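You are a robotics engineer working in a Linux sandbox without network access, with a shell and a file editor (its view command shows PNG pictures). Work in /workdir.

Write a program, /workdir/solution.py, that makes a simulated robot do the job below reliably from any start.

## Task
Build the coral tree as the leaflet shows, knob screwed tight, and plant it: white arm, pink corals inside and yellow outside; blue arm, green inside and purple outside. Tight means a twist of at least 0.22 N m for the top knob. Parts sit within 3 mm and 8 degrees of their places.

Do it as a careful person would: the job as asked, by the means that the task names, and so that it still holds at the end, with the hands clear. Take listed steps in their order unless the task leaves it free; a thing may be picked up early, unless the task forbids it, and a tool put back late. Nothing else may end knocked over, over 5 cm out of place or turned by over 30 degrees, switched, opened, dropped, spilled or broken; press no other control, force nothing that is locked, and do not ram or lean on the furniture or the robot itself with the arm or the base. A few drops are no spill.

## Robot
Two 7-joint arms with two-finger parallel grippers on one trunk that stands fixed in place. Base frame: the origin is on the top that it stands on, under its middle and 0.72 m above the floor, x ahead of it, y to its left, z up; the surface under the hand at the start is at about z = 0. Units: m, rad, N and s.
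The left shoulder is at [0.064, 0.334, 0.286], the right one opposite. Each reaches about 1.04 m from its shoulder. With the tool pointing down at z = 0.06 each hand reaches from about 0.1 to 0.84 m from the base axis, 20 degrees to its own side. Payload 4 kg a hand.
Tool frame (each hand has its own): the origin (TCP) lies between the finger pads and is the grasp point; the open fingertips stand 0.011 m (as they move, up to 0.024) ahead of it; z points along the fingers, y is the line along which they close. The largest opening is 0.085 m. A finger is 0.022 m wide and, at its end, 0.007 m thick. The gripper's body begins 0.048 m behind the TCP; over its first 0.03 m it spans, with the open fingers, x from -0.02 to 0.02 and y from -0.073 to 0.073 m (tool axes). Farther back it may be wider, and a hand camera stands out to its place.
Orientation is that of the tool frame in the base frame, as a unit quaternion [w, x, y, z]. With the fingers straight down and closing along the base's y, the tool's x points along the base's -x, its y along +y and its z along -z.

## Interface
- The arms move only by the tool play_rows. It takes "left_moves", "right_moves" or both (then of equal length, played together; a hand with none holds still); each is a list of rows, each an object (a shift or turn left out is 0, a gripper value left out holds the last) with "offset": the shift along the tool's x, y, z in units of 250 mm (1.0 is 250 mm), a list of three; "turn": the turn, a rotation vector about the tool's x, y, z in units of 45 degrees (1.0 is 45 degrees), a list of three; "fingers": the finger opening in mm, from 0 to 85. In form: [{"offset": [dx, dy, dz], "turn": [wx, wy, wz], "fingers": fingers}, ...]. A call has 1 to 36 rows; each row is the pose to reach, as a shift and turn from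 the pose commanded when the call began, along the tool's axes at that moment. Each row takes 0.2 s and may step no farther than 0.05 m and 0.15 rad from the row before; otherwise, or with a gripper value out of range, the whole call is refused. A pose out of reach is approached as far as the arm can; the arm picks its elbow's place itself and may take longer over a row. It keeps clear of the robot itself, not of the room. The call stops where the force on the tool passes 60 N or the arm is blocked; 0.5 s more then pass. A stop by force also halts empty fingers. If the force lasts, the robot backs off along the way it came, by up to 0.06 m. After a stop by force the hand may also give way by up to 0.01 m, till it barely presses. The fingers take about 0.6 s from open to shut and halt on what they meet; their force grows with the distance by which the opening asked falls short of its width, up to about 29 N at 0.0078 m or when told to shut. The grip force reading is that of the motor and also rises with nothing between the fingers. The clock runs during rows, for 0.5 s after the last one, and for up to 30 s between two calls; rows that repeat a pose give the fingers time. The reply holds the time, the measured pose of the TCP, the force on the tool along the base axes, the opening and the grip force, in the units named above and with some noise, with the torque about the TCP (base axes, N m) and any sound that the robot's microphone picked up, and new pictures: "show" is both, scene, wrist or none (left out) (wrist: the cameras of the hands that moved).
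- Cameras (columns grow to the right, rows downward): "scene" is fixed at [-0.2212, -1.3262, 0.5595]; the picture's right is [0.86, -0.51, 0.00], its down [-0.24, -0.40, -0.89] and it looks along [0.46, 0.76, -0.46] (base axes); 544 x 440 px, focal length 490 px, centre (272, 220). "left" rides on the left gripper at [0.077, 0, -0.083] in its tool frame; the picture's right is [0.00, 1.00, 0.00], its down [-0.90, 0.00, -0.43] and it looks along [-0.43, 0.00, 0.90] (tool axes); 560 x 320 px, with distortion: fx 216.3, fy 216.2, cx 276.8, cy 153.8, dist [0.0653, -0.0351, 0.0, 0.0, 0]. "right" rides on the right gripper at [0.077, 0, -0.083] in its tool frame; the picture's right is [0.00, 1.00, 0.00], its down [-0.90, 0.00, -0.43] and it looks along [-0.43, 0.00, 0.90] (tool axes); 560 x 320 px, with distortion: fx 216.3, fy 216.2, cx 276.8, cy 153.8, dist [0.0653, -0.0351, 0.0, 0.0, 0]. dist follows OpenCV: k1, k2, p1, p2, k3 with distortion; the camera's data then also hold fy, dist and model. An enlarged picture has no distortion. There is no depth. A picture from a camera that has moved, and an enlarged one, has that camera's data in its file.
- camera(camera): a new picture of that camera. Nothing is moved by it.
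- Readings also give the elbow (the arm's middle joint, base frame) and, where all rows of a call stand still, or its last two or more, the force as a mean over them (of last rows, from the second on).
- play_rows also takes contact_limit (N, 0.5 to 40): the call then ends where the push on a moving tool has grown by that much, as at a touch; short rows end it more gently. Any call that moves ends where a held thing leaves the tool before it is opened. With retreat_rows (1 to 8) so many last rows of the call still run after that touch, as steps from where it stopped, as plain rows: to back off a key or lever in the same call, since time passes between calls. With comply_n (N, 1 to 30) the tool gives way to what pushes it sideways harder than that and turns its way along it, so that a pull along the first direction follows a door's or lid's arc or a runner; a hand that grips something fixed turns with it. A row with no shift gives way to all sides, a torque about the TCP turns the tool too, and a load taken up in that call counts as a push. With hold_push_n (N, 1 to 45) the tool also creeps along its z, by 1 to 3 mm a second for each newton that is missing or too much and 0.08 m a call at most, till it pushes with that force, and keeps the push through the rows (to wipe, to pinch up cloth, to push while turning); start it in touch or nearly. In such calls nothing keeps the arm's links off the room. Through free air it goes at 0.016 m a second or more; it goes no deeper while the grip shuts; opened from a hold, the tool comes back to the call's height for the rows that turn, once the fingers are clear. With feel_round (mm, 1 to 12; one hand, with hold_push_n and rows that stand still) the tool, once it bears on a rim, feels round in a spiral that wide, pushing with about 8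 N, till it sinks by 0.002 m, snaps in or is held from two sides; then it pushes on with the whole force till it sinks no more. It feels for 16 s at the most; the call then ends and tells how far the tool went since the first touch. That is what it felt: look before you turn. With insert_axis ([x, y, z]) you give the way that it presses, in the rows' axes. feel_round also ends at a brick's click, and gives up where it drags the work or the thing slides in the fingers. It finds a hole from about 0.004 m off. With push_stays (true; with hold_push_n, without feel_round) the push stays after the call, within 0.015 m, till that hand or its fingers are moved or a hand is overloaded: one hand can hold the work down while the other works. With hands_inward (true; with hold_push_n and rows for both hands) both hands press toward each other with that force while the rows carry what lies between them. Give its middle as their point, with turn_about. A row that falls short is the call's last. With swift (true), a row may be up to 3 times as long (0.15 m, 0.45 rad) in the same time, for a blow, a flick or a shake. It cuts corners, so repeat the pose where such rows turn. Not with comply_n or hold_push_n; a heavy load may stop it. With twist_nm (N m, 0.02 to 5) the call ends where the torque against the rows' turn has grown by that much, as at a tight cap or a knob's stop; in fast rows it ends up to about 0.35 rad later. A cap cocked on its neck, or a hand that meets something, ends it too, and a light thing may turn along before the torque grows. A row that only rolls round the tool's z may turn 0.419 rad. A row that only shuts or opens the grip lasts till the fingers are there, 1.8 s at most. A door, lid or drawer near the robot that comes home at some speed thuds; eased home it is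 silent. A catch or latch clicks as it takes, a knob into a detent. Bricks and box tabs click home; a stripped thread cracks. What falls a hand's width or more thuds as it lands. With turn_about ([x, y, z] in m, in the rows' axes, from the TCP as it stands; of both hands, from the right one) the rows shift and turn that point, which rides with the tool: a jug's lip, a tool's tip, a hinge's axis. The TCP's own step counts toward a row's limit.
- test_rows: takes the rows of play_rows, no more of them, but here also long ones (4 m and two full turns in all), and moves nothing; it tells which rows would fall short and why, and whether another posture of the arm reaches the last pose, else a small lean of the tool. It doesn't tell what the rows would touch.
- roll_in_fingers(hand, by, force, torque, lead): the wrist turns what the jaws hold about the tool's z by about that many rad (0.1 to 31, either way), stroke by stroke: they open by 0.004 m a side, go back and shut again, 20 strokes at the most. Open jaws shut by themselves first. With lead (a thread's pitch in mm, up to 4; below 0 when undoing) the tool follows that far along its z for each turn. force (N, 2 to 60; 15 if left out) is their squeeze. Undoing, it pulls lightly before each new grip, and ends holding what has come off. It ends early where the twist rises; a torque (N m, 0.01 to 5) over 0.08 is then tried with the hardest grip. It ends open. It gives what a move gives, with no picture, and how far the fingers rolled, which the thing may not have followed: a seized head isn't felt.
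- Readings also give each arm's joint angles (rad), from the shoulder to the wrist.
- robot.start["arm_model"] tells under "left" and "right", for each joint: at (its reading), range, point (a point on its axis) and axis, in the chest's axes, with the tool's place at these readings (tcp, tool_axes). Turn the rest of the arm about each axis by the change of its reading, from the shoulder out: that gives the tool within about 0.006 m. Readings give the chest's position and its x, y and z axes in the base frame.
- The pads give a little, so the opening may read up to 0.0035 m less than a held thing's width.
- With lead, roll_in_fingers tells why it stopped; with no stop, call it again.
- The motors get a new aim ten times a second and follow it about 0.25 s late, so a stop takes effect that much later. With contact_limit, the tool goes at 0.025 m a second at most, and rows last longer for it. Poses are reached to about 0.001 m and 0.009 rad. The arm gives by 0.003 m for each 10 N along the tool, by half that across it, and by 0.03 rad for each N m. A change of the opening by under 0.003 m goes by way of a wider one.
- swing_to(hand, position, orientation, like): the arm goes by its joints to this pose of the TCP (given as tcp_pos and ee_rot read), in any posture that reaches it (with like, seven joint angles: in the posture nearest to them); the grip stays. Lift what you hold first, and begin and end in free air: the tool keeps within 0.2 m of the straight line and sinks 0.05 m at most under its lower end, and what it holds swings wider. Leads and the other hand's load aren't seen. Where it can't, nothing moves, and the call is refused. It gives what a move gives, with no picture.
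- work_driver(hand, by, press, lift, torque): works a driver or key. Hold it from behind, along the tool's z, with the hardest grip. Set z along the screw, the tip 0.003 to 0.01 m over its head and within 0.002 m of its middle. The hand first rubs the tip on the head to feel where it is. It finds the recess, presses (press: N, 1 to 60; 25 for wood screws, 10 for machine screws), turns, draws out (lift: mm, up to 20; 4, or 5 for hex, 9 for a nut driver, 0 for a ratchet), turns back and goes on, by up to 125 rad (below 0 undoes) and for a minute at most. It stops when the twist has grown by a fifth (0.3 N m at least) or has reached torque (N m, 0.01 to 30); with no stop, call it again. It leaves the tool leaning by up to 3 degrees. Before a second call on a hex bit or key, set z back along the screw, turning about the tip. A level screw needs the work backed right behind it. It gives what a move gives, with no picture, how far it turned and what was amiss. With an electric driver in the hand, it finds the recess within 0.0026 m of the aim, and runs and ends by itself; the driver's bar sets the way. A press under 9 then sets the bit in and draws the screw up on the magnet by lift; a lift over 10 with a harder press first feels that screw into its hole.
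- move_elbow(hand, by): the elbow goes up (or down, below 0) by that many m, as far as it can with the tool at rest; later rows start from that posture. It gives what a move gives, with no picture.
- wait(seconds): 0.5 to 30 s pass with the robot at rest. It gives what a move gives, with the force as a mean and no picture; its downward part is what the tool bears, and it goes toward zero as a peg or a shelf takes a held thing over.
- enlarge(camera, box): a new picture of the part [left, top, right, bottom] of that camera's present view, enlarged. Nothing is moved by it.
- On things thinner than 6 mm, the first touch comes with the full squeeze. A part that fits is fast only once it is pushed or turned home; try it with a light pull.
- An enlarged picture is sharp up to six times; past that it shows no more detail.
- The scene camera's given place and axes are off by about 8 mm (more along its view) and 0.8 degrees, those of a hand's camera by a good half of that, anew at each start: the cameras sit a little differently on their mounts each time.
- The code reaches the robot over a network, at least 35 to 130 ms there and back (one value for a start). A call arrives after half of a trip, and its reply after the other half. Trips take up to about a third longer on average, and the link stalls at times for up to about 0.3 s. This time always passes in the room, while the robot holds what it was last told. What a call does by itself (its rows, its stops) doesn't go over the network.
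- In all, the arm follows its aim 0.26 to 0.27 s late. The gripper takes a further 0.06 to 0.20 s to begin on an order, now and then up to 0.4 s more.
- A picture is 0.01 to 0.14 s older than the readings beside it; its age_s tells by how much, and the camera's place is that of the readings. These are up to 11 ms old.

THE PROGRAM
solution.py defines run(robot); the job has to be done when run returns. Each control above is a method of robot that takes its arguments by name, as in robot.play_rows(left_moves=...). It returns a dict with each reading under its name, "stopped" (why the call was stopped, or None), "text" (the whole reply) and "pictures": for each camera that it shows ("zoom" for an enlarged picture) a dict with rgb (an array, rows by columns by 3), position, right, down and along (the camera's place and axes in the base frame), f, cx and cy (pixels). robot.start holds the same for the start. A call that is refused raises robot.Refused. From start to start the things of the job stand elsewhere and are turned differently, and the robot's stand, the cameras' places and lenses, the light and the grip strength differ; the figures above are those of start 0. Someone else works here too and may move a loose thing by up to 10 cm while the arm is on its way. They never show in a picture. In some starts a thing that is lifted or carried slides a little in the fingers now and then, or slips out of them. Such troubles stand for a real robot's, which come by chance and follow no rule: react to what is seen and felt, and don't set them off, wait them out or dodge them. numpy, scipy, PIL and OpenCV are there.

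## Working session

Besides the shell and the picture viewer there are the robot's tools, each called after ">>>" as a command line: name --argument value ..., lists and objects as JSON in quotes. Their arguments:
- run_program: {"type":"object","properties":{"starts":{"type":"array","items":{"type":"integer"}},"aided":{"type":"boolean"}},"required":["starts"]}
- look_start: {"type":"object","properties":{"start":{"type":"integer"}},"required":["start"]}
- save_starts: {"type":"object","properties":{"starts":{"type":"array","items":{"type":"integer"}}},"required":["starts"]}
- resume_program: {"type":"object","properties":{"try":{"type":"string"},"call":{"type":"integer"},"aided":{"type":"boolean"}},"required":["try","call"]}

Start 0 reads:
t: 0.0
left_tcp_pos: [0.4598, -0.0019, 0.3594]
left_ee_rot: [0.0, 0.0, 1.0, -0.001]
left_force: [-0.3, -0.2, -0.2]
left_torque: [-0.04, 0.01, -0.01]
left_opening: 0.0855
left_grasp_force: 0.2
left_joint angles: [0.759, 0.508, 0.133, 1.014, -0.065, 1.621, 2.496]
left_elbow: [0.2124, 0.1961, 0.656]
right_tcp_pos: [0.4599, -0.6004, 0.2563]
right_ee_rot: [0.0, 0.0, 1.0, 0.0]
right_force: [0.2, 0.2, 0.0]
right_torque: [0.0, 0.0, -0.01]
right_opening: 0.0852
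right_grasp_force: 0.0
right_joint angles: [-0.368, 0.461, 0.356, 1.447, -0.164, 1.264, -2.402]
right_elbow: [0.2326, -0.4068, 0.6627]
chest position: [-0.0001, -0.0001, 0.2858]
chest axes: [[1.0, 0.0, 0.0], [0.0, 1.0, 0.0], [0.0, 0.0, 1.0]]
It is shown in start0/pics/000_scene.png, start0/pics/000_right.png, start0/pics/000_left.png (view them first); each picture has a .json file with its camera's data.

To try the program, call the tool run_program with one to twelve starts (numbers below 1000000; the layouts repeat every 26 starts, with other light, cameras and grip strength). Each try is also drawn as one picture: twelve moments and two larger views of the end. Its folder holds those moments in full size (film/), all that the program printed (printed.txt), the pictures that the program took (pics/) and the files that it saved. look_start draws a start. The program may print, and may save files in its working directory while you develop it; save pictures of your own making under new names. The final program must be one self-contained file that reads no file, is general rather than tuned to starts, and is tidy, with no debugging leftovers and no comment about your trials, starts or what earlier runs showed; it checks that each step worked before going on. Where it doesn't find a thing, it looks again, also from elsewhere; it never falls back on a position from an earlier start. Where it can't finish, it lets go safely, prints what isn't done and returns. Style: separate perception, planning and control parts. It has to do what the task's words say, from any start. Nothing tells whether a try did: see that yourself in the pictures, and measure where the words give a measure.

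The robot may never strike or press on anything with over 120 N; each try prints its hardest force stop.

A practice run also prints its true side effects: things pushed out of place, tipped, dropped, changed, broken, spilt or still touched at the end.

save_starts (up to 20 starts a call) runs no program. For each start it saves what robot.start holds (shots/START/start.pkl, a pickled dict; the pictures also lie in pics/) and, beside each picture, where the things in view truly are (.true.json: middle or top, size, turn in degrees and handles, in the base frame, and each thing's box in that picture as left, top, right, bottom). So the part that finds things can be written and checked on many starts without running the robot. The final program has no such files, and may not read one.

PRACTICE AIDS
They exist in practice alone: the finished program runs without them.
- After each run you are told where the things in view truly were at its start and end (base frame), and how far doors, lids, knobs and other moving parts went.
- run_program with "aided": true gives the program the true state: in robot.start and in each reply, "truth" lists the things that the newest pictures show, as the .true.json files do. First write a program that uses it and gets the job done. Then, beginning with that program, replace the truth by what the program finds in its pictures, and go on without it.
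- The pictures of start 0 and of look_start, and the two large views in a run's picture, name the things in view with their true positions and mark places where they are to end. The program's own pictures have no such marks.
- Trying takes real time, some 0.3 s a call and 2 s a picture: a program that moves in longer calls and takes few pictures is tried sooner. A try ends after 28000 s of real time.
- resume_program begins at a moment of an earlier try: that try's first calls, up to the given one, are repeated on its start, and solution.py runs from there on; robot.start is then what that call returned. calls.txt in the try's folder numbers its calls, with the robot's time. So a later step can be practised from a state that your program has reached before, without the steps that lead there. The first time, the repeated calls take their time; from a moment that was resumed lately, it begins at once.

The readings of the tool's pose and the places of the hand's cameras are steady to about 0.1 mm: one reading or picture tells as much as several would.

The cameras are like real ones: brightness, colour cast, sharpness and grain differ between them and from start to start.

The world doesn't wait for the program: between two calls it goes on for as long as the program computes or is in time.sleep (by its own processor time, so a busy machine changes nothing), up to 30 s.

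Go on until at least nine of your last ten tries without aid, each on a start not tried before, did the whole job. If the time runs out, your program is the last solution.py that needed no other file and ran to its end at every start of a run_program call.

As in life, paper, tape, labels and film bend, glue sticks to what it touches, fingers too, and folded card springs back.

```bash
cd /workdir; ls -laR . | head -50; cat start0/pics/*.json; nproc; python3 -c "import cv2, scipy, numpy; print(cv2.__version__, scipy.__version__, numpy.__version__)"; pip list 2>/dev/null | head -100
```

```text
.:
total 16
drwxr-xr-x  4 agent agent 4096 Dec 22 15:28 .
drwxr-xr-x 22 root  root  4096 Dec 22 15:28 ..
drwxr-xr-x  2 agent agent 4096 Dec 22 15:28 pics
drwxr-xr-x  3 agent agent 4096 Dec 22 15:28 start0

./pics:
total 8
drwxr-xr-x 2 agent agent 4096 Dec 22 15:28 .
drwxr-xr-x 4 agent agent 4096 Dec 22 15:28 ..

./start0:
total 12
drwxr-xr-x 3 agent agent 4096 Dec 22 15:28 .
drwxr-xr-x 4 agent agent 4096 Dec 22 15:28 ..
drwxr-xr-x 2 agent agent 4096 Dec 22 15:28 pics

./start0/pics:
total 924
drwxr-xr-x 2 agent agent   4096 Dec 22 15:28 .
drwxr-xr-x 3 agent agent   4096 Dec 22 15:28 ..
-rw-r--r-- 1 agent agent    269 Jan  1  1970 000_left.json
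-rw-r--r-- 1 agent agent 246768 Jan  1  1970 000_left.png
-rw-r--r-- 1 agent agent    267 Jan  1  1970 000_right.json
-rw-r--r-- 1 agent agent 232360 Jan  1  1970 000_right.png
-rw-r--r-- 1 agent agent    199 Jan  1  1970 000_scene.json
-rw-r--r-- 1 agent agent 441102 Jan  1  1970 000_scene.png
{"position": [0.3837, -0.0011, 0.4414], "right": [-0.0011, 1.0, -0.0002], "down": [0.9016, 0.0011, 0.4327], "along": [0.4327, 0.0003, -0.9016], "f": 216.3, "cx": 276.8, "cy": 153.8, "fy": 216.2, "dist": [0.0653, -0.0351, 0.0, 0.0, 0], "model": "radial", "age_s": 0.046}{"position": [0.3825, -0.6006, 0.3395], "right": [-0.0008, 1.0, 0.0007], "down": [0.9019, 0.0004, 0.4321], "along": [0.4321, 0.001, -0.9019], "f": 216.3, "cx": 276.8, "cy": 153.8, "fy": 216.2, "dist": [0.0653, -0.0351, 0.0, 0.0, 0], "model": "radial", "age_s": 0.041}{"position": [-0.2212, -1.3262, 0.5595], "right": [0.8576, -0.5143, 0.0], "down": [-0.238, -0.3969, -0.8865], "along": [0.4559, 0.7603, -0.4628], "f": 490.0, "cx": 272.0, "cy": 220.0, "age_s": 0.077}2
4.12.0 1.16.1 2.3.5
```

View /workdir/start0/pics/000_scene.png

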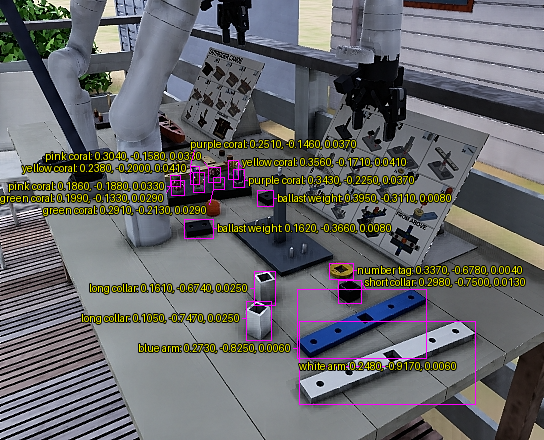

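View /workdir/start0/pics/000_right.png

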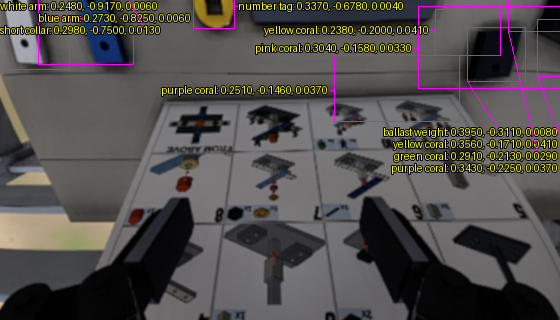

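View /workdir/start0/pics/000_left.png

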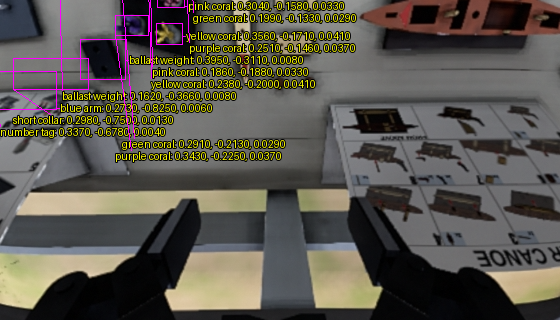

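>>> save_starts --starts '[0,1,2,3,4,5,6,7,8,9,10,11,12]'

```text
shots/0: start.pkl, pics/000_scene.true.json, pics/000_right.true.json, pics/000_left.true.json
shots/1: start.pkl, pics/000_scene.true.json, pics/000_right.true.json, pics/000_left.true.json
shots/2: start.pkl, pics/000_scene.true.json, pics/000_right.true.json, pics/000_left.true.json
shots/3: start.pkl, pics/000_scene.true.json, pics/000_right.true.json, pics/000_left.true.json
shots/4: start.pkl, pics/000_scene.true.json, pics/000_right.true.json, pics/000_left.true.json
shots/5: start.pkl, pics/000_scene.true.json, pics/000_right.true.json, pics/000_left.true.json
shots/6: start.pkl, pics/000_scene.true.json, pics/000_right.true.json, pics/000_left.true.json
shots/7: start.pkl, pics/000_scene.true.json, pics/000_right.true.json, pics/000_left.true.json
shots/8: start.pkl, pics/000_scene.true.json, pics/000_right.true.json, pics/000_left.true.json
shots/9: start.pkl, pics/000_scene.true.json, pics/000_right.true.json, pics/000_left.true.json
shots/10: start.pkl, pics/000_scene.true.json, pics/000_right.true.json, pics/000_left.true.json
shots/11: start.pkl, pics/000_scene.true.json, pics/000_right.true.json, pics/000_left.true.json
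shots/12: start.pkl, pics/000_scene.true.json, pics/000_right.true.json, pics/000_left.true.json
```

```bash
cd /workdir; ls shots shots/0 shots/0/*; cat shots/0/pics/*scene*.true.json; python3 -c "
import pickle
d=pickle.load(open('shots/0/start.pkl','rb'))
for k,v in d.items():
    if k!='pictures': print(k,v)
for k,v in d['pictures'].items():
    print(k,{a:b for a,b in v.items() if a!='rgb'})
"; free -g; python3 --version; which gcc g++ cc; python3 -c "import torch"; python3 -c "import mujoco"; python3 -c "import matplotlib"
```

```text
shots/0/start.pkl

shots:
0
1
10
11
12
2
3
4
5
6
7
8
9

shots/0:
pics
start.pkl

shots/0/pics:
000_left.json
000_left.png
000_left.true.json
000_right.json
000_right.png
000_right.true.json
000_scene.json
000_scene.png
000_scene.true.json
{"time_s": 0.0, "things": [{"name": "ballast weight", "centre": [0.162, -0.366, 0.008], "size": [0.048, 0.06, 0.016], "yaw": -104.0, "tilt": 0, "foot_top_z": [0.0, 0.016], "box": [184, 219, 213, 238]}, {"name": "ballast weight", "centre": [0.395, -0.311, 0.008], "size": [0.048, 0.06, 0.016], "yaw": -84.0, "tilt": 0, "foot_top_z": [0.0, 0.016], "box": [257, 190, 273, 206]}, {"name": "long collar", "centre": [0.105, -0.747, 0.025], "size": [0.03, 0.03, 0.05], "yaw": -65.0, "tilt": 0, "foot_top_z": [0.0, 0.05], "box": [246, 301, 271, 340]}, {"name": "white arm", "centre": [0.248, -0.917, 0.006], "size": [0.31, 0.036, 0.012], "yaw": -6.0, "tilt": 0, "foot_top_z": [0.0, 0.012], "box": [299, 321, 475, 404]}, {"name": "long collar", "centre": [0.161, -0.674, 0.025], "size": [0.03, 0.03, 0.05], "yaw": -97.0, "tilt": 0, "foot_top_z": [0.0, 0.05], "box": [254, 271, 275, 305]}, {"name": "blue arm", "centre": [0.273, -0.825, 0.006], "size": [0.26, 0.036, 0.012], "yaw": 1.0, "tilt": 0, "foot_top_z": [0.0, 0.012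], "box": [297, 289, 426, 358]}, {"name": "short collar", "centre": [0.298, -0.75, 0.013], "size": [0.03, 0.03, 0.025], "yaw": -85.0, "tilt": 0, "foot_top_z": [0.0, 0.025], "box": [338, 280, 361, 303]}, {"name": "number tag", "centre": [0.337, -0.678, 0.004], "size": [0.048, 0.048, 0.008], "yaw": -88.0, "tilt": 0, "foot_top_z": [0.0, 0.008], "box": [329, 263, 353, 279]}, {"name": "pink coral", "centre": [0.186, -0.188, 0.033], "size": [0.028, 0.028, 0.054], "yaw": -103.0, "tilt": 0, "foot_top_z": [0.006, 0.06], "box": [171, 180, 184, 195]}, {"name": "pink coral", "centre": [0.304, -0.158, 0.033], "size": [0.028, 0.028, 0.054], "yaw": -53.0, "tilt": 0, "foot_top_z": [0.006, 0.06], "box": [208, 167, 220, 182]}, {"name": "yellow coral", "centre": [0.356, -0.171, 0.041], "size": [0.028, 0.029, 0.069], "yaw": -103.0, "tilt": 0, "foot_top_z": [0.006, 0.075], "box": [228, 160, 238, 179]}, {"name": "yellow coral", "centre": [0.238, -0.2, 0.041], "size": [0.028, 0.029, 0.069], "yaw": -53.0, "tilt": 0, "foot_top_z": [0.006, 0.075], "box": [193, 172, 204, 192]}, {"name": "green coral", "centre": [0.199, -0.133, 0.029], "size": [0.028, 0.028, 0.046], "yaw": -103.0, "tilt": 0, "foot_top_z": [0.006, 0.052], "box": [170, 175, 180, 186]}, {"name": "green coral", "centre": [0.291, -0.213, 0.029], "size": [0.028, 0.028, 0.046], "yaw": -53.0, "tilt": 0, "foot_top_z": [0.006, 0.052], "box": [213, 177, 224, 189]}, {"name": "purple coral", "centre": [0.251, -0.146, 0.037], "size": [0.031, 0.028, 0.061], "yaw": -103.0, "tilt": 0, "foot_top_z": [0.006, 0.067], "box": [190, 166, 199, 184]}, {"name": "purple coral", "centre": [0.343, -0.225, 0.037], "size": [0.031, 0.028, 0.061], "yaw": -53.0, "tilt": 0, "foot_top_z": [0.006, 0.067], "box": [233, 169, 244, 187]}]}stopped None
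text t: 0.0
left_tcp_pos: [0.4598, -0.0019, 0.3594]
left_ee_rot: [0.0, 0.0, 1.0, -0.001]
left_force: [-0.3, -0.2, -0.2]
left_torque: [-0.04, 0.01, -0.01]
left_opening: 0.0855
left_grasp_force: 0.2
left_joint angles: [0.759, 0.508, 0.133, 1.014, -0.065, 1.621, 2.496]
left_elbow: [0.2124, 0.1961, 0.656]
right_tcp_pos: [0.4599, -0.6004, 0.2563]
right_ee_rot: [0.0, 0.0, 1.0, 0.0]
right_force: [0.2, 0.2, 0.0]
right_torque: [0.0, 0.0, -0.01]
right_opening: 0.0852
right_grasp_force: 0.0
right_joint angles: [-0.368, 0.461, 0.356, 1.447, -0.164, 1.264, -2.402]
right_elbow: [0.2326, -0.4068, 0.6627]
chest position: [-0.0001, -0.0001, 0.2858]
chest axes: [[1.0, 0.0, 0.0], [0.0, 1.0, 0.0], [0.0, 0.0, 1.0]]
t 0.0
left_tcp_pos [0.4598, -0.0019, 0.3594]
left_ee_rot [0.0, 0.0, 1.0, -0.001]
left_force [-0.3, -0.2, -0.2]
left_torque [-0.04, 0.01, -0.01]
left_opening 0.0855
left_grasp_force 0.2
left_joint angles [0.759, 0.508, 0.133, 1.014, -0.065, 1.621, 2.496]
left_elbow [0.2124, 0.1961, 0.656]
right_tcp_pos [0.4599, -0.6004, 0.2563]
right_ee_rot [0.0, 0.0, 1.0, 0.0]
right_force [0.2, 0.2, 0.0]
right_torque [0.0, 0.0, -0.01]
right_opening 0.0852
right_grasp_force 0.0
right_joint angles [-0.368, 0.461, 0.356, 1.447, -0.164, 1.264, -2.402]
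right_elbow [0.2326, -0.4068, 0.6627]
chest position [-0.0001, -0.0001, 0.2858]
chest axes [[1.0, 0.0, 0.0], [0.0, 1.0, 0.0], [0.0, 0.0, 1.0]]
arm_model {'left': {'at': [0.75852, 0.50824, 0.13317, 1.01421, -0.06493, 1.62159, 2.49617], 'range': [[-3.05433, 3.05433], [-2.19911, 2.19911], [-3.05433, 3.05433], [0.03491, 2.53073], [-3.05433, 3.05433], [-2.04204, 2.04204], [-3.05433, 3.05433]], 'point': [[0.06, 0.33, -0.1283], [0.0637, 0.3339, 0.0], [0.1424, 0.2681, 0.1838], [0.2129, 0.1926, 0.3672], [0.3754, 0.0623, 0.3776], [0.4598, -0.0015, 0.3831], [0.4598, -0.0018, 0.2156]], 'axis': [[0.0, 0.0, -1.0], [0.6879, 0.7258, 0.0], [0.3533, -0.3348, 0.8736], [0.5976, 0.7992, 0.0646], [0.7977, -0.6008, 0.0519], [0.6016, 0.7988, -0.0003], [0.0007, -0.0009, -1.0]], 'slides': [False, False, False, False, False, False, False], 'tcp': [0.4599, -0.0019, 0.0736], 'tool_axes': [[-1.0, 0.0, -0.0007], [0.0, 1.0, -0.0009], [0.0007, -0.0009, -1.0]]}, 'right': {'at': [-0.36809, 0.46059, 0.35657, 1.44618, -0.16336, 1.26397, -2.40175], 'range': [[-3.05433, 3.05433], [-2.19911, 2.19911], [-3.05433, 3.05433], [0.03491, 2.53073], [-3.05433, 3.05433], [-2.04204, 2.04204], [-3.05433, 3.05433]], 'point': [[0.06, -0.33, -0.1283], [0.0581, -0.335, 0.0], [0.143, -0.3746, 0.1885], [0.2343, -0.4034, 0.376], [0.385, -0.5325, 0.3121], [0.4597, -0.6005, 0.2801], [0.4599, -0.6004, 0.1126]], 'axis': [[0.0, 0.0, 1.0], [0.3598, 0.933, 0.0], [-0.4147, 0.1599, -0.8958], [0.6289, 0.7618, -0.1552], [-0.7041, 0.6428, 0.3019], [0.6742, 0.7386, -0.0001], [-0.0001, 0.0002, 1.0]], 'slides': [False, False, False, False, False, False, False], 'tcp': [0.4599, -0.6004, -0.0294], 'tool_axes': [[-1.0, 0.0, -0.0001], [0.0, 1.0, -0.0002], [0.0001, -0.0002, -1.0]]}}
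scene {'position': array([-0.2212, -1.3262,  0.5595]), 'right': array([ 0.8576, -0.5143,  0.    ]), 'down': array([-0.238 , -0.3969, -0.8865]), 'along': array([ 0.4559,  0.7603, -0.4628]), 'f': 490.0, 'cx': 272.0, 'cy': 220.0, 'age_s': 0.077}
right {'position': array([ 0.3825, -0.6006,  0.3395]), 'right': array([-8.e-04,  1.e+00,  7.e-04]), 'down': array([9.019e-01, 4.000e-04, 4.321e-01]), 'along': array([ 0.4321,  0.001 , -0.9019]), 'f': 216.3, 'cx': 276.8, 'cy': 153.8, 'fy': 216.2, 'dist': array([ 0.0653, -0.0351,  0.    ,  0.    ,  0.    ]), 'model': 'radial', 'age_s': 0.041}
left {'position': array([ 0.3837, -0.0011,  0.4414]), 'right': array([-1.1e-03,  1.0e+00, -2.0e-04]), 'down': array([0.9016, 0.0011, 0.4327]), 'along': array([ 4.327e-01,  3.000e-04, -9.016e-01]), 'f': 216.3, 'cx': 276.8, 'cy': 153.8, 'fy': 216.2, 'dist': array([ 0.0653, -0.0351,  0.    ,  0.    ,  0.    ]), 'model': 'radial', 'age_s': 0.046}
               total        used        free      shared  buff/cache   available
Mem:               3           0           3           0           0           3
Swap:              0           0           0
Python 3.13.15which: no gcc in (/usr/local/sbin:/usr/local/bin:/usr/sbin:/usr/bin:/sbin:/bin)
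which: no g++ in (/usr/local/sbin:/usr/local/bin:/usr/sbin:/usr/bin:/sbin:/bin)
which: no cc in (/usr/local/sbin:/usr/local/bin:/usr/sbin:/usr/bin:/sbin:/bin)
Traceback (most recent call last):
  File "<string>", line 1, in <module>
    import torch
ModuleNotFoundError: No module named 'torch'
Traceback (most recent call last):
  File "<string>", line 1, in <module>
    import matplotlib
ModuleNotFoundError: No module named 'matplotlib'
```

>>> save_starts --starts '[13,14,15,16,17,18,19,20,21,22,23,24,25,26,27,52]'

```text
shots/13: start.pkl, pics/000_scene.true.json, pics/000_right.true.json, pics/000_left.true.json
shots/14: start.pkl, pics/000_scene.true.json, pics/000_right.true.json, pics/000_left.true.json
shots/15: start.pkl, pics/000_scene.true.json, pics/000_right.true.json, pics/000_left.true.json
shots/16: start.pkl, pics/000_scene.true.json, pics/000_right.true.json, pics/000_left.true.json
shots/17: start.pkl, pics/000_scene.true.json, pics/000_right.true.json, pics/000_left.true.json
shots/18: start.pkl, pics/000_scene.true.json, pics/000_right.true.json, pics/000_left.true.json
shots/19: start.pkl, pics/000_scene.true.json, pics/000_right.true.json, pics/000_left.true.json
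shots/20: start.pkl, pics/000_scene.true.json, pics/000_right.true.json, pics/000_left.true.json
shots/21: start.pkl, pics/000_scene.true.json, pics/000_right.true.json, pics/000_left.true.json
shots/22: start.pkl, pics/000_scene.true.json, pics/000_right.true.json, pics/000_left.true.json
shots/23: start.pkl, pics/000_scene.true.json, pics/000_right.true.json, pics/000_left.true.json
shots/24: start.pkl, pics/000_scene.true.json, pics/000_right.true.json, pics/000_left.true.json
shots/25: start.pkl, pics/000_scene.true.json, pics/000_right.true.json, pics/000_left.true.json
shots/26: start.pkl, pics/000_scene.true.json, pics/000_right.true.json, pics/000_left.true.json
shots/27: start.pkl, pics/000_scene.true.json, pics/000_right.true.json, pics/000_left.true.json
shots/52: start.pkl, pics/000_scene.true.json, pics/000_right.true.json, pics/000_left.true.json
```

```bash
cd /workdir; cat > solution.py <<'E'
import numpy as np
from PIL import Image
def run(robot):
    n=0
    for box in [[300,90,500,290],[310,100,410,180],[380,110,500,210],[300,160,400,250],[360,180,470,280],[150,130,340,290],[160,150,260,230],[230,170,340,290],[230,250,380,350],[290,280,480,410]]:
        r=robot.enlarge(camera='scene',box=box)
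        p=r['pictures']['zoom']
        print(p['rgb'].shape,{k:v for k,v in p.items() if k!='rgb'}, r.keys())
    for box in [[100,90,280,230],[280,90,520,230],[150,200,330,320],[330,200,560,320]]:
        r=robot.enlarge(camera='right',box=box)
        p=r['pictures']['zoom']
        print(p['rgb'].shape,{k:v for k,v in p.items() if k!='rgb'})
    print(r['text'])
E
```

```text
(no output)
```

>>> run_program --starts '[0]'

```text
start 0: the program ran to its end; ended at 1 s after 14 calls; force stops 0; side effects: none; picture: runs/003_start0/film.png
truly, at the start (base frame, m): ballast weight middle [0.162, -0.366, 0.008], turned -104.0 degrees; ballast weight middle [0.395, -0.311, 0.008], turned -84.0 degrees; long collar middle [0.105, -0.747, 0.025], turned -65.0 degrees; white arm middle [0.248, -0.917, 0.006], turned -6.0 degrees; long collar middle [0.161, -0.674, 0.025], turned -97.0 degrees; blue arm middle [0.273, -0.825, 0.006], turned 1.0 degrees; short collar middle [0.298, -0.75, 0.013], turned -85.0 degrees; number tag middle [0.337, -0.678, 0.004], turned -88.0 degrees; pink coral middle [0.186, -0.188, 0.033], turned -103.0 degrees; pink coral middle [0.304, -0.158, 0.033], turned -53.0 degrees; yellow coral middle [0.356, -0.171, 0.041], turned -103.0 degrees; yellow coral middle [0.238, -0.2, 0.041], turned -53.0 degrees; green coral middle [0.199, -0.133, 0.029], turned -103.0 degrees; green coral middle [0.291, -0.213, 0.029], turned -53.0 degrees; purple coral middle [0.251, -0.146, 0.037], turned -103.0 degrees; purple coral middle [0.343, -0.225, 0.037], turned -53.0 degrees
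truly, at the end (base frame, m): ballast weight middle [0.162, -0.366, 0.008], turned -104.0 degrees; ballast weight middle [0.395, -0.311, 0.008], turned -84.0 degrees; long collar middle [0.105, -0.747, 0.025], turned -65.0 degrees; white arm middle [0.248, -0.917, 0.006], turned -6.0 degrees; long collar middle [0.161, -0.674, 0.025], turned -97.0 degrees; blue arm middle [0.273, -0.825, 0.006], turned 1.0 degrees; short collar middle [0.298, -0.75, 0.013], turned -85.0 degrees; number tag middle [0.337, -0.678, 0.004], turned -88.0 degrees; pink coral middle [0.186, -0.188, 0.033], turned -103.0 degrees; pink coral middle [0.304, -0.158, 0.033], turned -53.0 degrees; yellow coral middle [0.356, -0.171, 0.041], turned -103.0 degrees; yellow coral middle [0.238, -0.2, 0.041], turned -53.0 degrees; green coral middle [0.199, -0.133, 0.029], turned -103.0 degrees; green coral middle [0.291, -0.213, 0.029], turned -53.0 degrees; purple coral middle [0.251, -0.146, 0.037], turned -103.0 degrees; purple coral middle [0.343, -0.225, 0.037], turned -53.0 degrees
s; it has an f, cx and cy of its own', 'pictures'])
(440, 544, 3) {'position': array([-0.2212, -1.3262,  0.5595]), 'right': array([ 0.8576, -0.5143,  0.    ]), 'down': array([-0.238 , -0.3969, -0.8865]), 'along': array([ 0.4559,  0.7603, -0.4628]), 'f': 2665.4, 'cx': 609.3, 'cy': 383.2, 'age_s': 0.047} dict_keys(['stopped', 'text', '5.44 times; it has an f, cx and cy of its own', 'pictures'])
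(440, 544, 3) {'position': array([-0.2212, -1.3262,  0.5595]), 'right': array([ 0.8576, -0.5143,  0.    ]), 'down': array([-0.238 , -0.3969, -0.8865]), 'along': array([ 0.4559,  0.7603, -0.4628]), 'f': 1796.5, 'cx': 224.3, 'cy': 183.3, 'age_s': 0.097} dict_keys(['stopped', 'text', '3.67 times; it has an f, cx and cy of its own', 'pictures'])
(440, 544, 3) {'position': array([-0.2212, -1.3262,  0.5595]), 'right': array([ 0.8576, -0.5143,  0.    ]), 'down': array([-0.238 , -0.3969, -0.8865]), 'along': array([ 0.4559,  0.7603, -0.4628]), 'f': 1776.9, 'cx': 152.3, 'cy': -70.1, 'age_s': 0.09} dict_keys(['stopped', 'text', '3.63 times; it has an f, cx and cy of its own', 'pictures'])
(440, 544, 3) {'position': array([-0.2212, -1.3262,  0.5595]), 'right': array([ 0.8576, -0.5143,  0.    ]), 'down': array([-0.238 , -0.3969, -0.8865]), 'along': array([ 0.4559,  0.7603, -0.4628]), 'f': 1402.9, 'cx': -51.5, 'cy': -137.9, 'age_s': 0.074} dict_keys(['stopped', 'text', '2.86 times; it has an f, cx and cy of its own', 'pictures'])
(318, 560, 3) {'position': array([ 0.3825, -0.6005,  0.3395]), 'right': array([-8.e-04,  1.e+00,  7.e-04]), 'down': array([9.018e-01, 4.000e-04, 4.321e-01]), 'along': array([ 0.4321,  0.0011, -0.9018]), 'f': 494.1, 'cx': 473.0, 'cy': 145.1, 'age_s': 0.03}
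(318, 560, 3) {'position': array([ 0.3825, -0.6005,  0.3395]), 'right': array([-8.e-04,  1.e+00,  7.e-04]), 'down': array([9.018e-01, 4.000e-04, 4.321e-01]), 'along': array([ 0.4321,  0.001 , -0.9018]), 'f': 494.1, 'cx': 5.3, 'cy': 145.1, 'age_s': 0.037}
(318, 560, 3) {'position': array([ 0.3825, -0.6005,  0.3395]), 'right': array([-8.e-04,  1.e+00,  7.e-04]), 'down': array([9.018e-01, 3.000e-04, 4.321e-01]), 'along': array([ 0.4321,  0.001 , -0.9018]), 'f': 589.5, 'cx': 377.4, 'cy': -123.6, 'age_s': 0.03}
(318, 560, 3) {'position': array([ 0.3825, -0.6005,  0.3395]), 'right': array([-8.e-04,  1.e+00,  7.e-04]), 'down': array([9.018e-01, 3.000e-04, 4.321e-01]), 'along': array([ 0.4321,  0.001 , -0.9018]), 'f': 466.2, 'cx': -111.6, 'cy': -86.7, 'age_s': 0.037}
2.16 times; it has an f, cx and cy of its own
```

```bash
cd /workdir; ls -R runs | head -80; mkdir -p tmp; cat > mont.py <<'E'
import sys
from PIL import Image, ImageDraw
def mont(files,out,cols=3,scale=1.0):
    ims=[Image.open(f).convert('RGB') for f in files]
    w=int(max(i.width for i in ims)*scale);h=int(max(i.height for i in ims)*scale)
    rows=(len(ims)+cols-1)//cols
    M=Image.new('RGB',(w*cols,h*rows))
    for k,i in enumerate(ims):
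        i=i.resize((int(i.width*scale),int(i.height*scale)),Image.LANCZOS)
        ImageDraw.Draw(i).text((2,2),str(files[k])[-32:],fill=(255,255,0))
        M.paste(i,(k%cols*w,k//cols*h))
    M.save(out)
if __name__=='__main__':
    mont(sys.argv[4:],sys.argv[1],int(sys.argv[2]),float(sys.argv[3]))
E
python3 mont.py tmp/a.png 3 1 $(ls runs/003_start0/pics/*zoom*.png | head -10)
```

```text
runs:
003_start0

runs/003_start0:
calls.txt
film
film.png
pics
printed.txt
solution.py

runs/003_start0/film:
00_0s.png
01_0s.png
02_0s.png
03_0s.png
04_0s.png
05_0s.png
06_1s.png
07_1s.png
08_1s.png
09_1s.png
10_1s.png
11_1s.png

runs/003_start0/pics:
000_left.json
000_left.png
000_right.json
000_right.png
000_scene.json
000_scene.png
001_zoom.json
001_zoom.png
002_zoom.json
002_zoom.png
003_zoom.json
003_zoom.png
004_zoom.json
004_zoom.png
005_zoom.json
005_zoom.png
006_zoom.json
006_zoom.png
007_zoom.json
007_zoom.png
008_zoom.json
008_zoom.png
009_zoom.json
009_zoom.png
010_zoom.json
010_zoom.png
011_zoom.json
011_zoom.png
012_zoom.json
012_zoom.png
013_zoom.json
013_zoom.png
014_zoom.json
014_zoom.png
```

View /workdir/tmp/a.png

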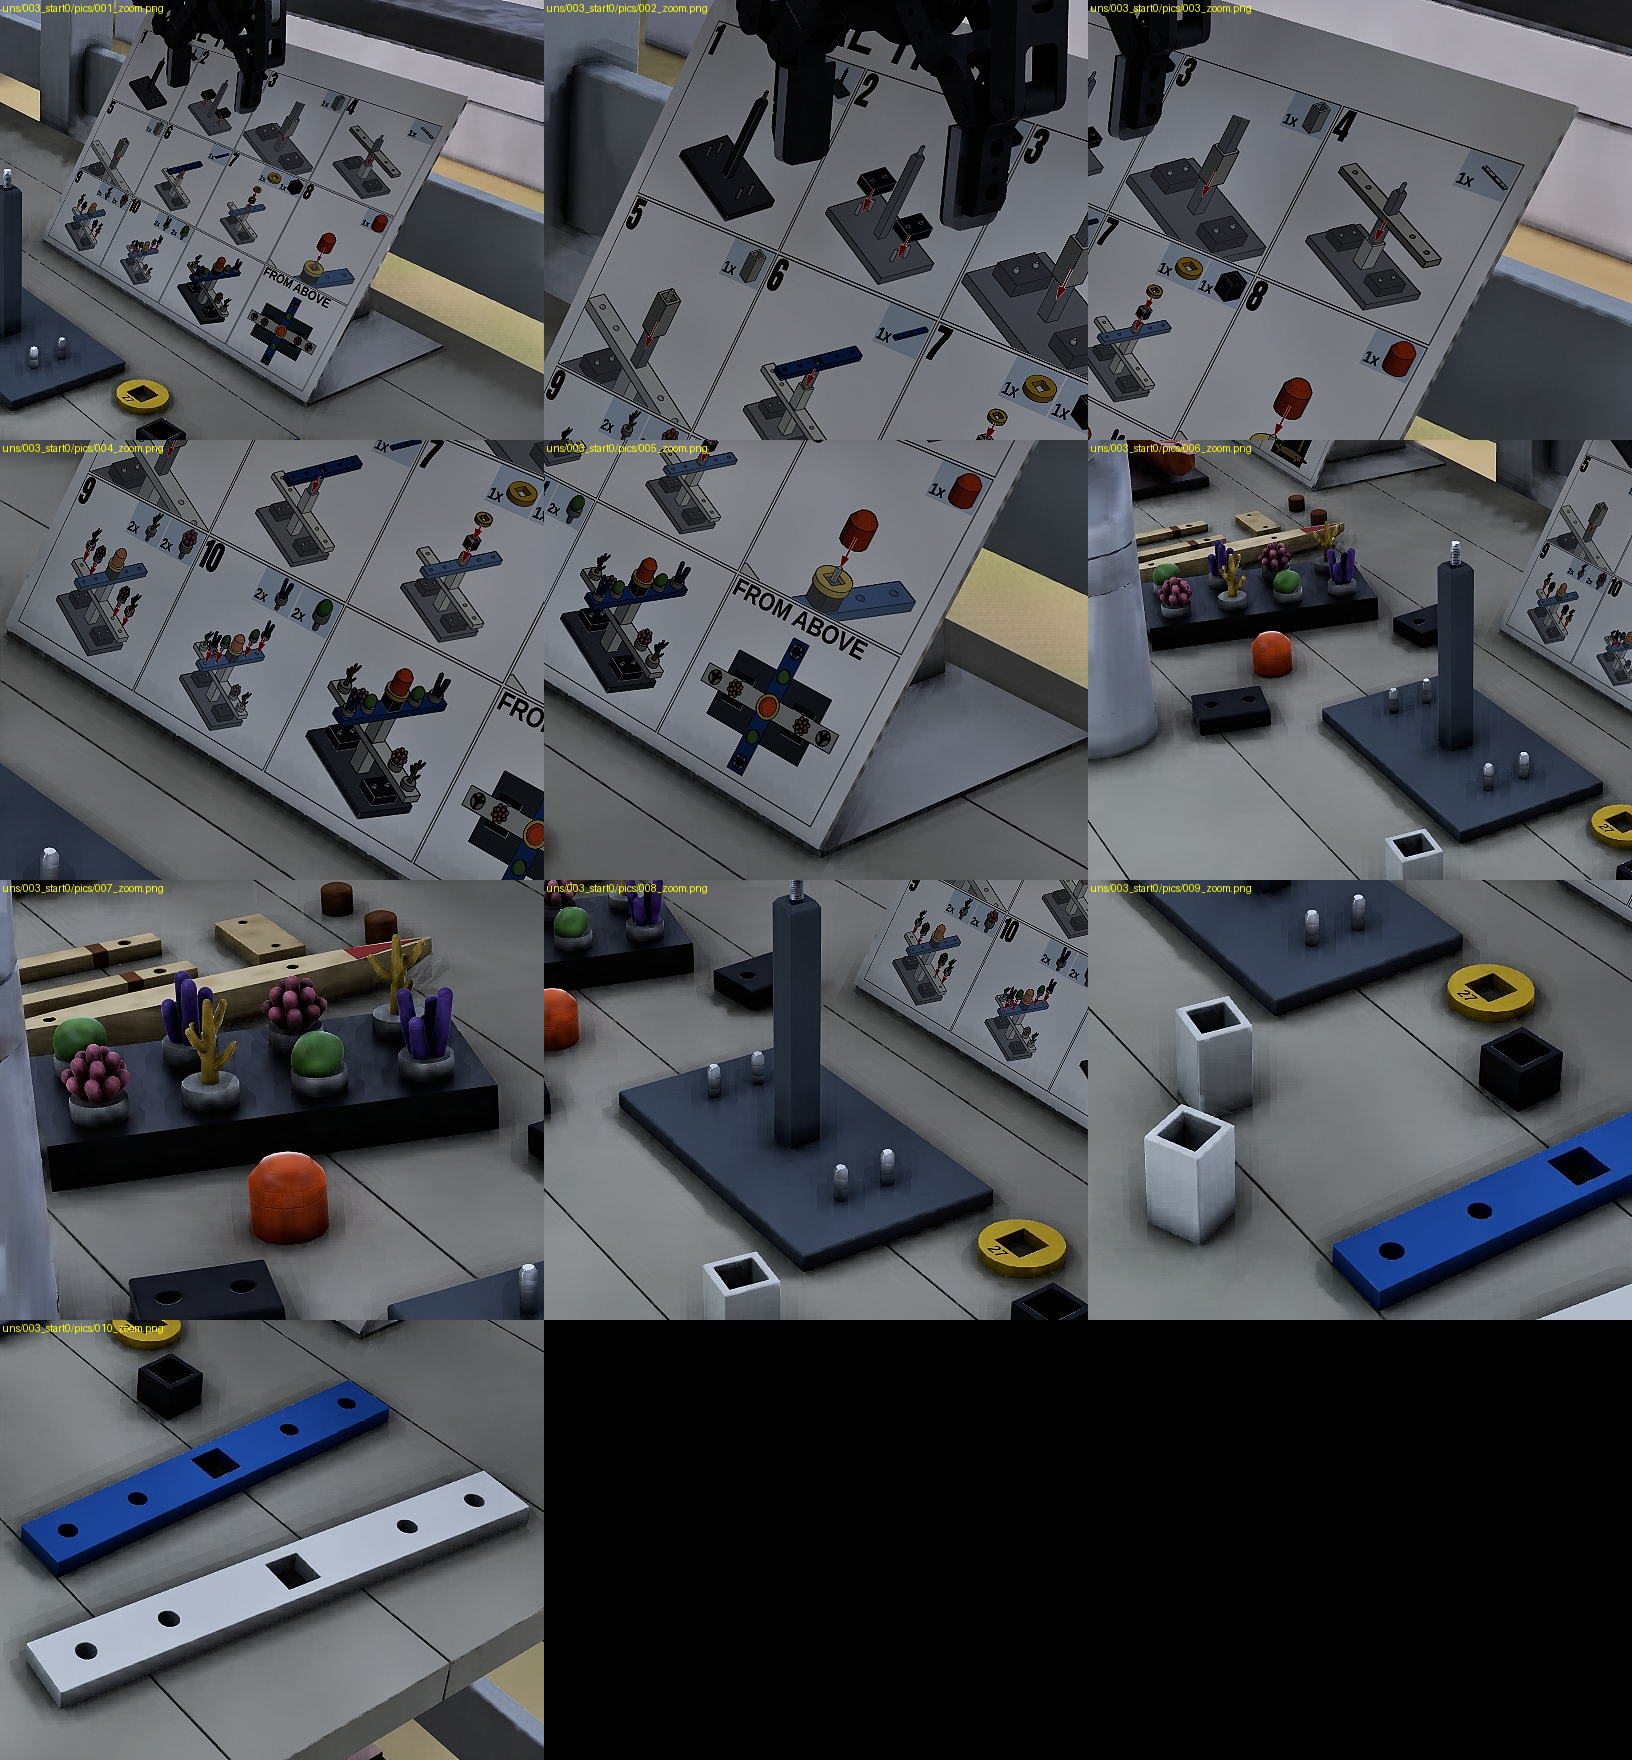

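```bash
cd /workdir; python3 mont.py tmp/a.png 4 0.9 $(for i in $(seq 0 11); do echo shots/$i/pics/000_scene.png; done);python3 mont.py tmp/b.png 4 0.9 $(for i in $(seq 12 27); do echo shots/$i/pics/000_scene.png; done)
python3 - <<'E'
import json,pickle,numpy as np
np.set_printoptions(precision=3,suppress=True,linewidth=200)
for s in list(range(28))+[52]:
    t=json.load(open(f'shots/{s}/pics/000_scene.true.json'))['things']
    d=pickle.load(open(f'shots/{s}/start.pkl','rb'))
    print(s,len(t),' '.join('%s(%.2f,%.2f,%d)'%(x['name'][:2],x['centre'][0],x['centre'][1],x['yaw']) for x in t[:10]), 'z',t[0]['centre'][2], d['pictures']['scene']['position'], d['chest position'][2])
E
```

```text
0 16 ba(0.16,-0.37,-104) ba(0.40,-0.31,-84) lo(0.10,-0.75,-65) wh(0.25,-0.92,-6) lo(0.16,-0.67,-97) bl(0.27,-0.82,1) sh(0.30,-0.75,-85) nu(0.34,-0.68,-88) pi(0.19,-0.19,-103) pi(0.30,-0.16,-53) z 0.008 [-0.221 -1.326  0.559] 0.2858
1 16 ba(0.21,-0.33,-106) ba(0.41,-0.39,-94) lo(0.11,-0.69,-103) wh(0.37,-0.91,14) lo(0.24,-0.74,-85) bl(0.23,-0.80,3) sh(0.25,-0.67,-103) nu(0.41,-0.71,-63) pi(0.27,-0.23,-83) pi(0.37,-0.16,-33) z 0.008 [-0.358 -1.237  0.519] 0.2858
2 16 ba(0.18,-0.32,-104) ba(0.39,-0.35,-96) lo(0.10,-0.66,-80) wh(0.28,-0.88,-2) lo(0.20,-0.69,-88) bl(0.34,-0.80,2) sh(0.31,-0.73,-124) nu(0.39,-0.73,-86) pi(0.21,-0.20,-99) pi(0.33,-0.16,-49) z 0.008 [-0.265 -1.293  0.375] 0.2857
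3 16 ba(0.11,0.06,-117) ba(0.41,0.06,-117) lo(0.15,-0.33,-69) wh(0.31,-0.53,11) lo(0.13,-0.20,-87) bl(0.32,-0.42,0) sh(0.34,-0.32,-67) nu(0.40,-0.21,-81) pi(0.29,0.20,-103) pi(0.41,0.23,-53) z 0.008 [-0.066  0.094  1.106] 0.2858
4 16 ba(0.42,0.08,-125) lo(0.17,-0.34,-116) wh(0.23,-0.52,9) lo(0.14,-0.24,-113) bl(0.34,-0.40,1) sh(0.30,-0.29,-103) nu(0.41,-0.30,-84) pi(0.21,0.20,-103) pi(0.33,0.23,-53) ye(0.38,0.21,-103) z 0.008 [ 0.014 -1.037  0.391] 0.2856
5 16 ba(0.19,-0.26,-71) ba(0.41,-0.35,-104) lo(0.14,-0.67,-117) wh(0.30,-0.91,16) lo(0.21,-0.71,-109) bl(0.28,-0.80,-2) sh(0.30,-0.72,-109) nu(0.39,-0.73,-73) pi(0.30,-0.21,-96) pi(0.42,-0.17,-46) z 0.008 [-0.536 -1.94   0.825] 0.2858
6 16 ba(0.11,0.02,-71) ba(0.41,0.07,-112) lo(0.14,-0.28,-111) wh(0.37,-0.48,0) lo(0.25,-0.33,-63) bl(0.28,-0.41,4) sh(0.38,-0.27,-107) nu(0.36,-0.33,-91) pi(0.19,0.20,-102) pi(0.31,0.23,-52) z 0.008 [0.012 0.228 1.083] 0.2858
7 16 ba(0.17,-0.36,-118) ba(0.41,-0.42,-83) lo(0.18,-0.61,-116) wh(0.25,-0.89,7) lo(0.29,-0.66,-102) bl(0.37,-0.81,1) sh(0.23,-0.70,-105) nu(0.40,-0.68,-81) pi(0.21,-0.20,-88) pi(0.31,-0.14,-38) z 0.008 [-0.201 -1.355  0.362] 0.2855
8 16 ba(0.07,0.13,-72) ba(0.35,0.20,-114) wh(0.34,-0.35,3) lo(0.14,-0.06,-85) bl(0.27,-0.27,5) sh(0.25,-0.13,-120) nu(0.33,-0.17,-88) pi(0.18,0.33,-77) pi(0.27,0.41,-27) ye(0.32,0.42,-77) z 0.008 [-1.282  1.741  0.783] 0.2858
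9 16 ba(0.22,-0.32,-111) ba(0.39,-0.30,-53) wh(0.33,-0.90,-3) lo(0.21,-0.71,-114) bl(0.26,-0.82,-1) sh(0.33,-0.77,-80) nu(0.40,-0.66,-87) pi(0.13,-0.21,-75) pi(0.22,-0.13,-25) ye(0.28,-0.12,-75) z 0.008 [0.007 0.422 0.423] 0.2859
10 16 ba(0.12,-0.05,-62) ba(0.43,0.06,-80) lo(0.21,-0.26,-73) wh(0.36,-0.55,11) lo(0.24,-0.35,-99) bl(0.28,-0.46,0) sh(0.45,-0.30,-120) nu(0.42,-0.38,-77) pi(0.30,0.17,-92) pi(0.41,0.22,-42) z 0.008 [-0.044  0.034  1.132] 0.2857
11 16 ba(0.12,-0.05,-84) ba(0.43,0.07,-89) lo(0.08,-0.21,-59) wh(0.38,-0.53,0) lo(0.17,-0.29,-69) bl(0.24,-0.43,-5) sh(0.23,-0.30,-58) nu(0.30,-0.34,-96) pi(0.25,0.18,-86) pi(0.35,0.24,-36) z 0.008 [-0.924 -1.307  0.803] 0.2859
12 16 ba(0.20,-0.32,-83) ba(0.43,-0.31,-94) lo(0.18,-0.62,-123) wh(0.40,-0.91,3) lo(0.30,-0.68,-101) bl(0.39,-0.80,6) sh(0.40,-0.65,-94) nu(0.42,-0.72,-104) pi(0.32,-0.20,-93) pi(0.43,-0.15,-43) z 0.008 [0.001 0.395 0.585] 0.2857
13 16 ba(0.16,-0.32,-68) ba(0.40,-0.33,-84) wh(0.23,-0.91,11) lo(0.12,-0.69,-122) bl(0.35,-0.81,-2) sh(0.27,-0.74,-102) nu(0.41,-0.69,-103) pi(0.09,-0.22,-72) pi(0.18,-0.14,-22) ye(0.23,-0.12,-72) z 0.008 [-0.272  0.769  0.434] 0.2859
14 16 ba(0.16,-0.01,-62) ba(0.45,0.01,-117) lo(0.17,-0.26,-101) wh(0.34,-0.58,-7) lo(0.26,-0.33,-101) bl(0.25,-0.47,-11) sh(0.36,-0.34,-116) nu(0.46,-0.29,-92) pi(0.26,0.16,-92) pi(0.37,0.21,-42) z 0.008 [-0.651 -1.111  0.561] 0.2858
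15 16 ba(0.21,-0.33,-104) ba(0.41,-0.38,-123) lo(0.23,-0.67,-93) wh(0.37,-0.92,-9) lo(0.33,-0.68,-84) bl(0.30,-0.81,-9) sh(0.31,-0.72,-94) nu(0.42,-0.71,-77) pi(0.29,-0.17,-101) pi(0.41,-0.14,-51) z 0.008 [-0.254 -1.358  0.356] 0.286
16 16 ba(0.17,-0.36,-80) ba(0.40,-0.34,-99) lo(0.19,-0.73,-102) wh(0.34,-0.89,-8) lo(0.28,-0.69,-69) bl(0.21,-0.80,-3) sh(0.34,-0.67,-101) nu(0.44,-0.69,-88) pi(0.19,-0.20,-96) pi(0.30,-0.16,-46) z 0.008 [-0.284 -1.701  0.469] 0.2858
17 16 ba(0.21,-0.30,-110) ba(0.39,-0.29,-122) lo(0.05,-0.61,-63) wh(0.37,-0.92,3) lo(0.12,-0.72,-75) bl(0.23,-0.82,-9) sh(0.40,-0.66,-112) nu(0.39,-0.72,-85) pi(0.22,-0.19,-83) pi(0.32,-0.12,-33) z 0.008 [-0.427 -1.624  0.492] 0.2858
18 16 ba(0.18,-0.32,-79) ba(0.43,-0.30,-103) lo(0.17,-0.72,-116) wh(0.31,-0.94,-1) lo(0.16,-0.60,-118) bl(0.28,-0.84,6) sh(0.33,-0.78,-86) nu(0.40,-0.75,-84) pi(0.15,-0.24,-84) pi(0.25,-0.18,-34) z 0.008 [-0.485 -1.635  0.505] 0.2859
19 16 ba(0.17,-0.02,-112) ba(0.41,0.03,-107) lo(0.16,-0.29,-62) wh(0.33,-0.55,2) lo(0.28,-0.32,-89) bl(0.40,-0.47,-4) sh(0.38,-0.38,-84) nu(0.46,-0.33,-106) pi(0.14,0.13,-80) pi(0.23,0.21,-30) z 0.008 [-0.76  -1.537  0.518] 0.2858
20 16 ba(0.14,-0.04,-115) ba(0.41,0.01,-90) lo(0.20,-0.32,-128) wh(0.37,-0.58,4) lo(0.30,-0.33,-72) bl(0.37,-0.49,10) sh(0.36,-0.34,-79) nu(0.35,-0.40,-74) pi(0.22,0.15,-89) pi(0.33,0.21,-39) z 0.008 [-0.23   1.467  0.505] 0.2858
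21 16 ba(0.39,0.07,-116) lo(0.17,-0.30,-72) wh(0.20,-0.52,3) lo(0.31,-0.27,-104) bl(0.26,-0.41,-3) sh(0.25,-0.30,-68) nu(0.40,-0.29,-85) pi(0.33,0.22,-104) pi(0.45,0.25,-54) ye(0.50,0.23,-104) z 0.008 [ 0.023 -1.029  0.364] 0.2858
22 16 ba(0.20,-0.33,-78) ba(0.37,-0.31,-82) lo(0.05,-0.61,-78) wh(0.36,-0.91,6) lo(0.19,-0.67,-115) bl(0.27,-0.81,4) sh(0.34,-0.73,-93) nu(0.40,-0.73,-86) pi(0.22,-0.22,-89) pi(0.32,-0.16,-39) z 0.008 [-0.203 -1.291  0.588] 0.2858
23 16 ba(0.19,-0.29,-92) ba(0.41,-0.36,-81) wh(0.21,-0.91,8) lo(0.19,-0.68,-119) bl(0.26,-0.81,3) sh(0.34,-0.70,-113) nu(0.41,-0.72,-86) pi(0.11,-0.20,-83) pi(0.21,-0.13,-33) ye(0.26,-0.12,-83) z 0.008 [-0.057  0.43   0.57 ] 0.2859
24 16 ba(0.17,-0.34,-81) ba(0.42,-0.36,-117) lo(0.11,-0.74,-70) wh(0.32,-0.91,-9) lo(0.18,-0.71,-104) bl(0.21,-0.82,-5) sh(0.23,-0.73,-54) nu(0.41,-0.64,-64) pi(0.29,-0.21,-94) pi(0.41,-0.16,-44) z 0.008 [-0.454 -1.237  0.355] 0.2857
25 16 ba(0.17,-0.36,-122) ba(0.38,-0.33,-94) lo(0.06,-0.63,-117) wh(0.20,-0.92,-18) lo(0.15,-0.61,-67) bl(0.23,-0.80,3) sh(0.32,-0.68,-119) nu(0.40,-0.68,-88) pi(0.28,-0.18,-107) pi(0.40,-0.16,-57) z 0.008 [-0.421 -1.276  0.417] 0.2859
26 16 ba(0.16,-0.37,-104) ba(0.40,-0.31,-84) lo(0.10,-0.75,-65) wh(0.25,-0.92,-6) lo(0.16,-0.67,-97) bl(0.27,-0.82,1) sh(0.30,-0.75,-85) nu(0.34,-0.68,-88) pi(0.19,-0.19,-103) pi(0.30,-0.16,-53) z 0.008 [-0.247 -1.343  0.441] 0.2856
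27 16 ba(0.21,-0.33,-106) ba(0.41,-0.39,-94) lo(0.11,-0.69,-103) wh(0.37,-0.91,14) lo(0.24,-0.74,-85) bl(0.23,-0.80,3) sh(0.25,-0.67,-103) nu(0.41,-0.71,-63) pi(0.27,-0.23,-83) pi(0.37,-0.16,-33) z 0.008 [-0.701 -1.411  0.542] 0.286
52 16 ba(0.16,-0.37,-104) ba(0.40,-0.31,-84) lo(0.10,-0.75,-65) wh(0.25,-0.92,-6) lo(0.16,-0.67,-97) bl(0.27,-0.82,1) sh(0.30,-0.75,-85) nu(0.34,-0.68,-88) pi(0.19,-0.19,-103) pi(0.30,-0.16,-53) z 0.008 [-0.244 -1.34   0.474] 0.2857
```

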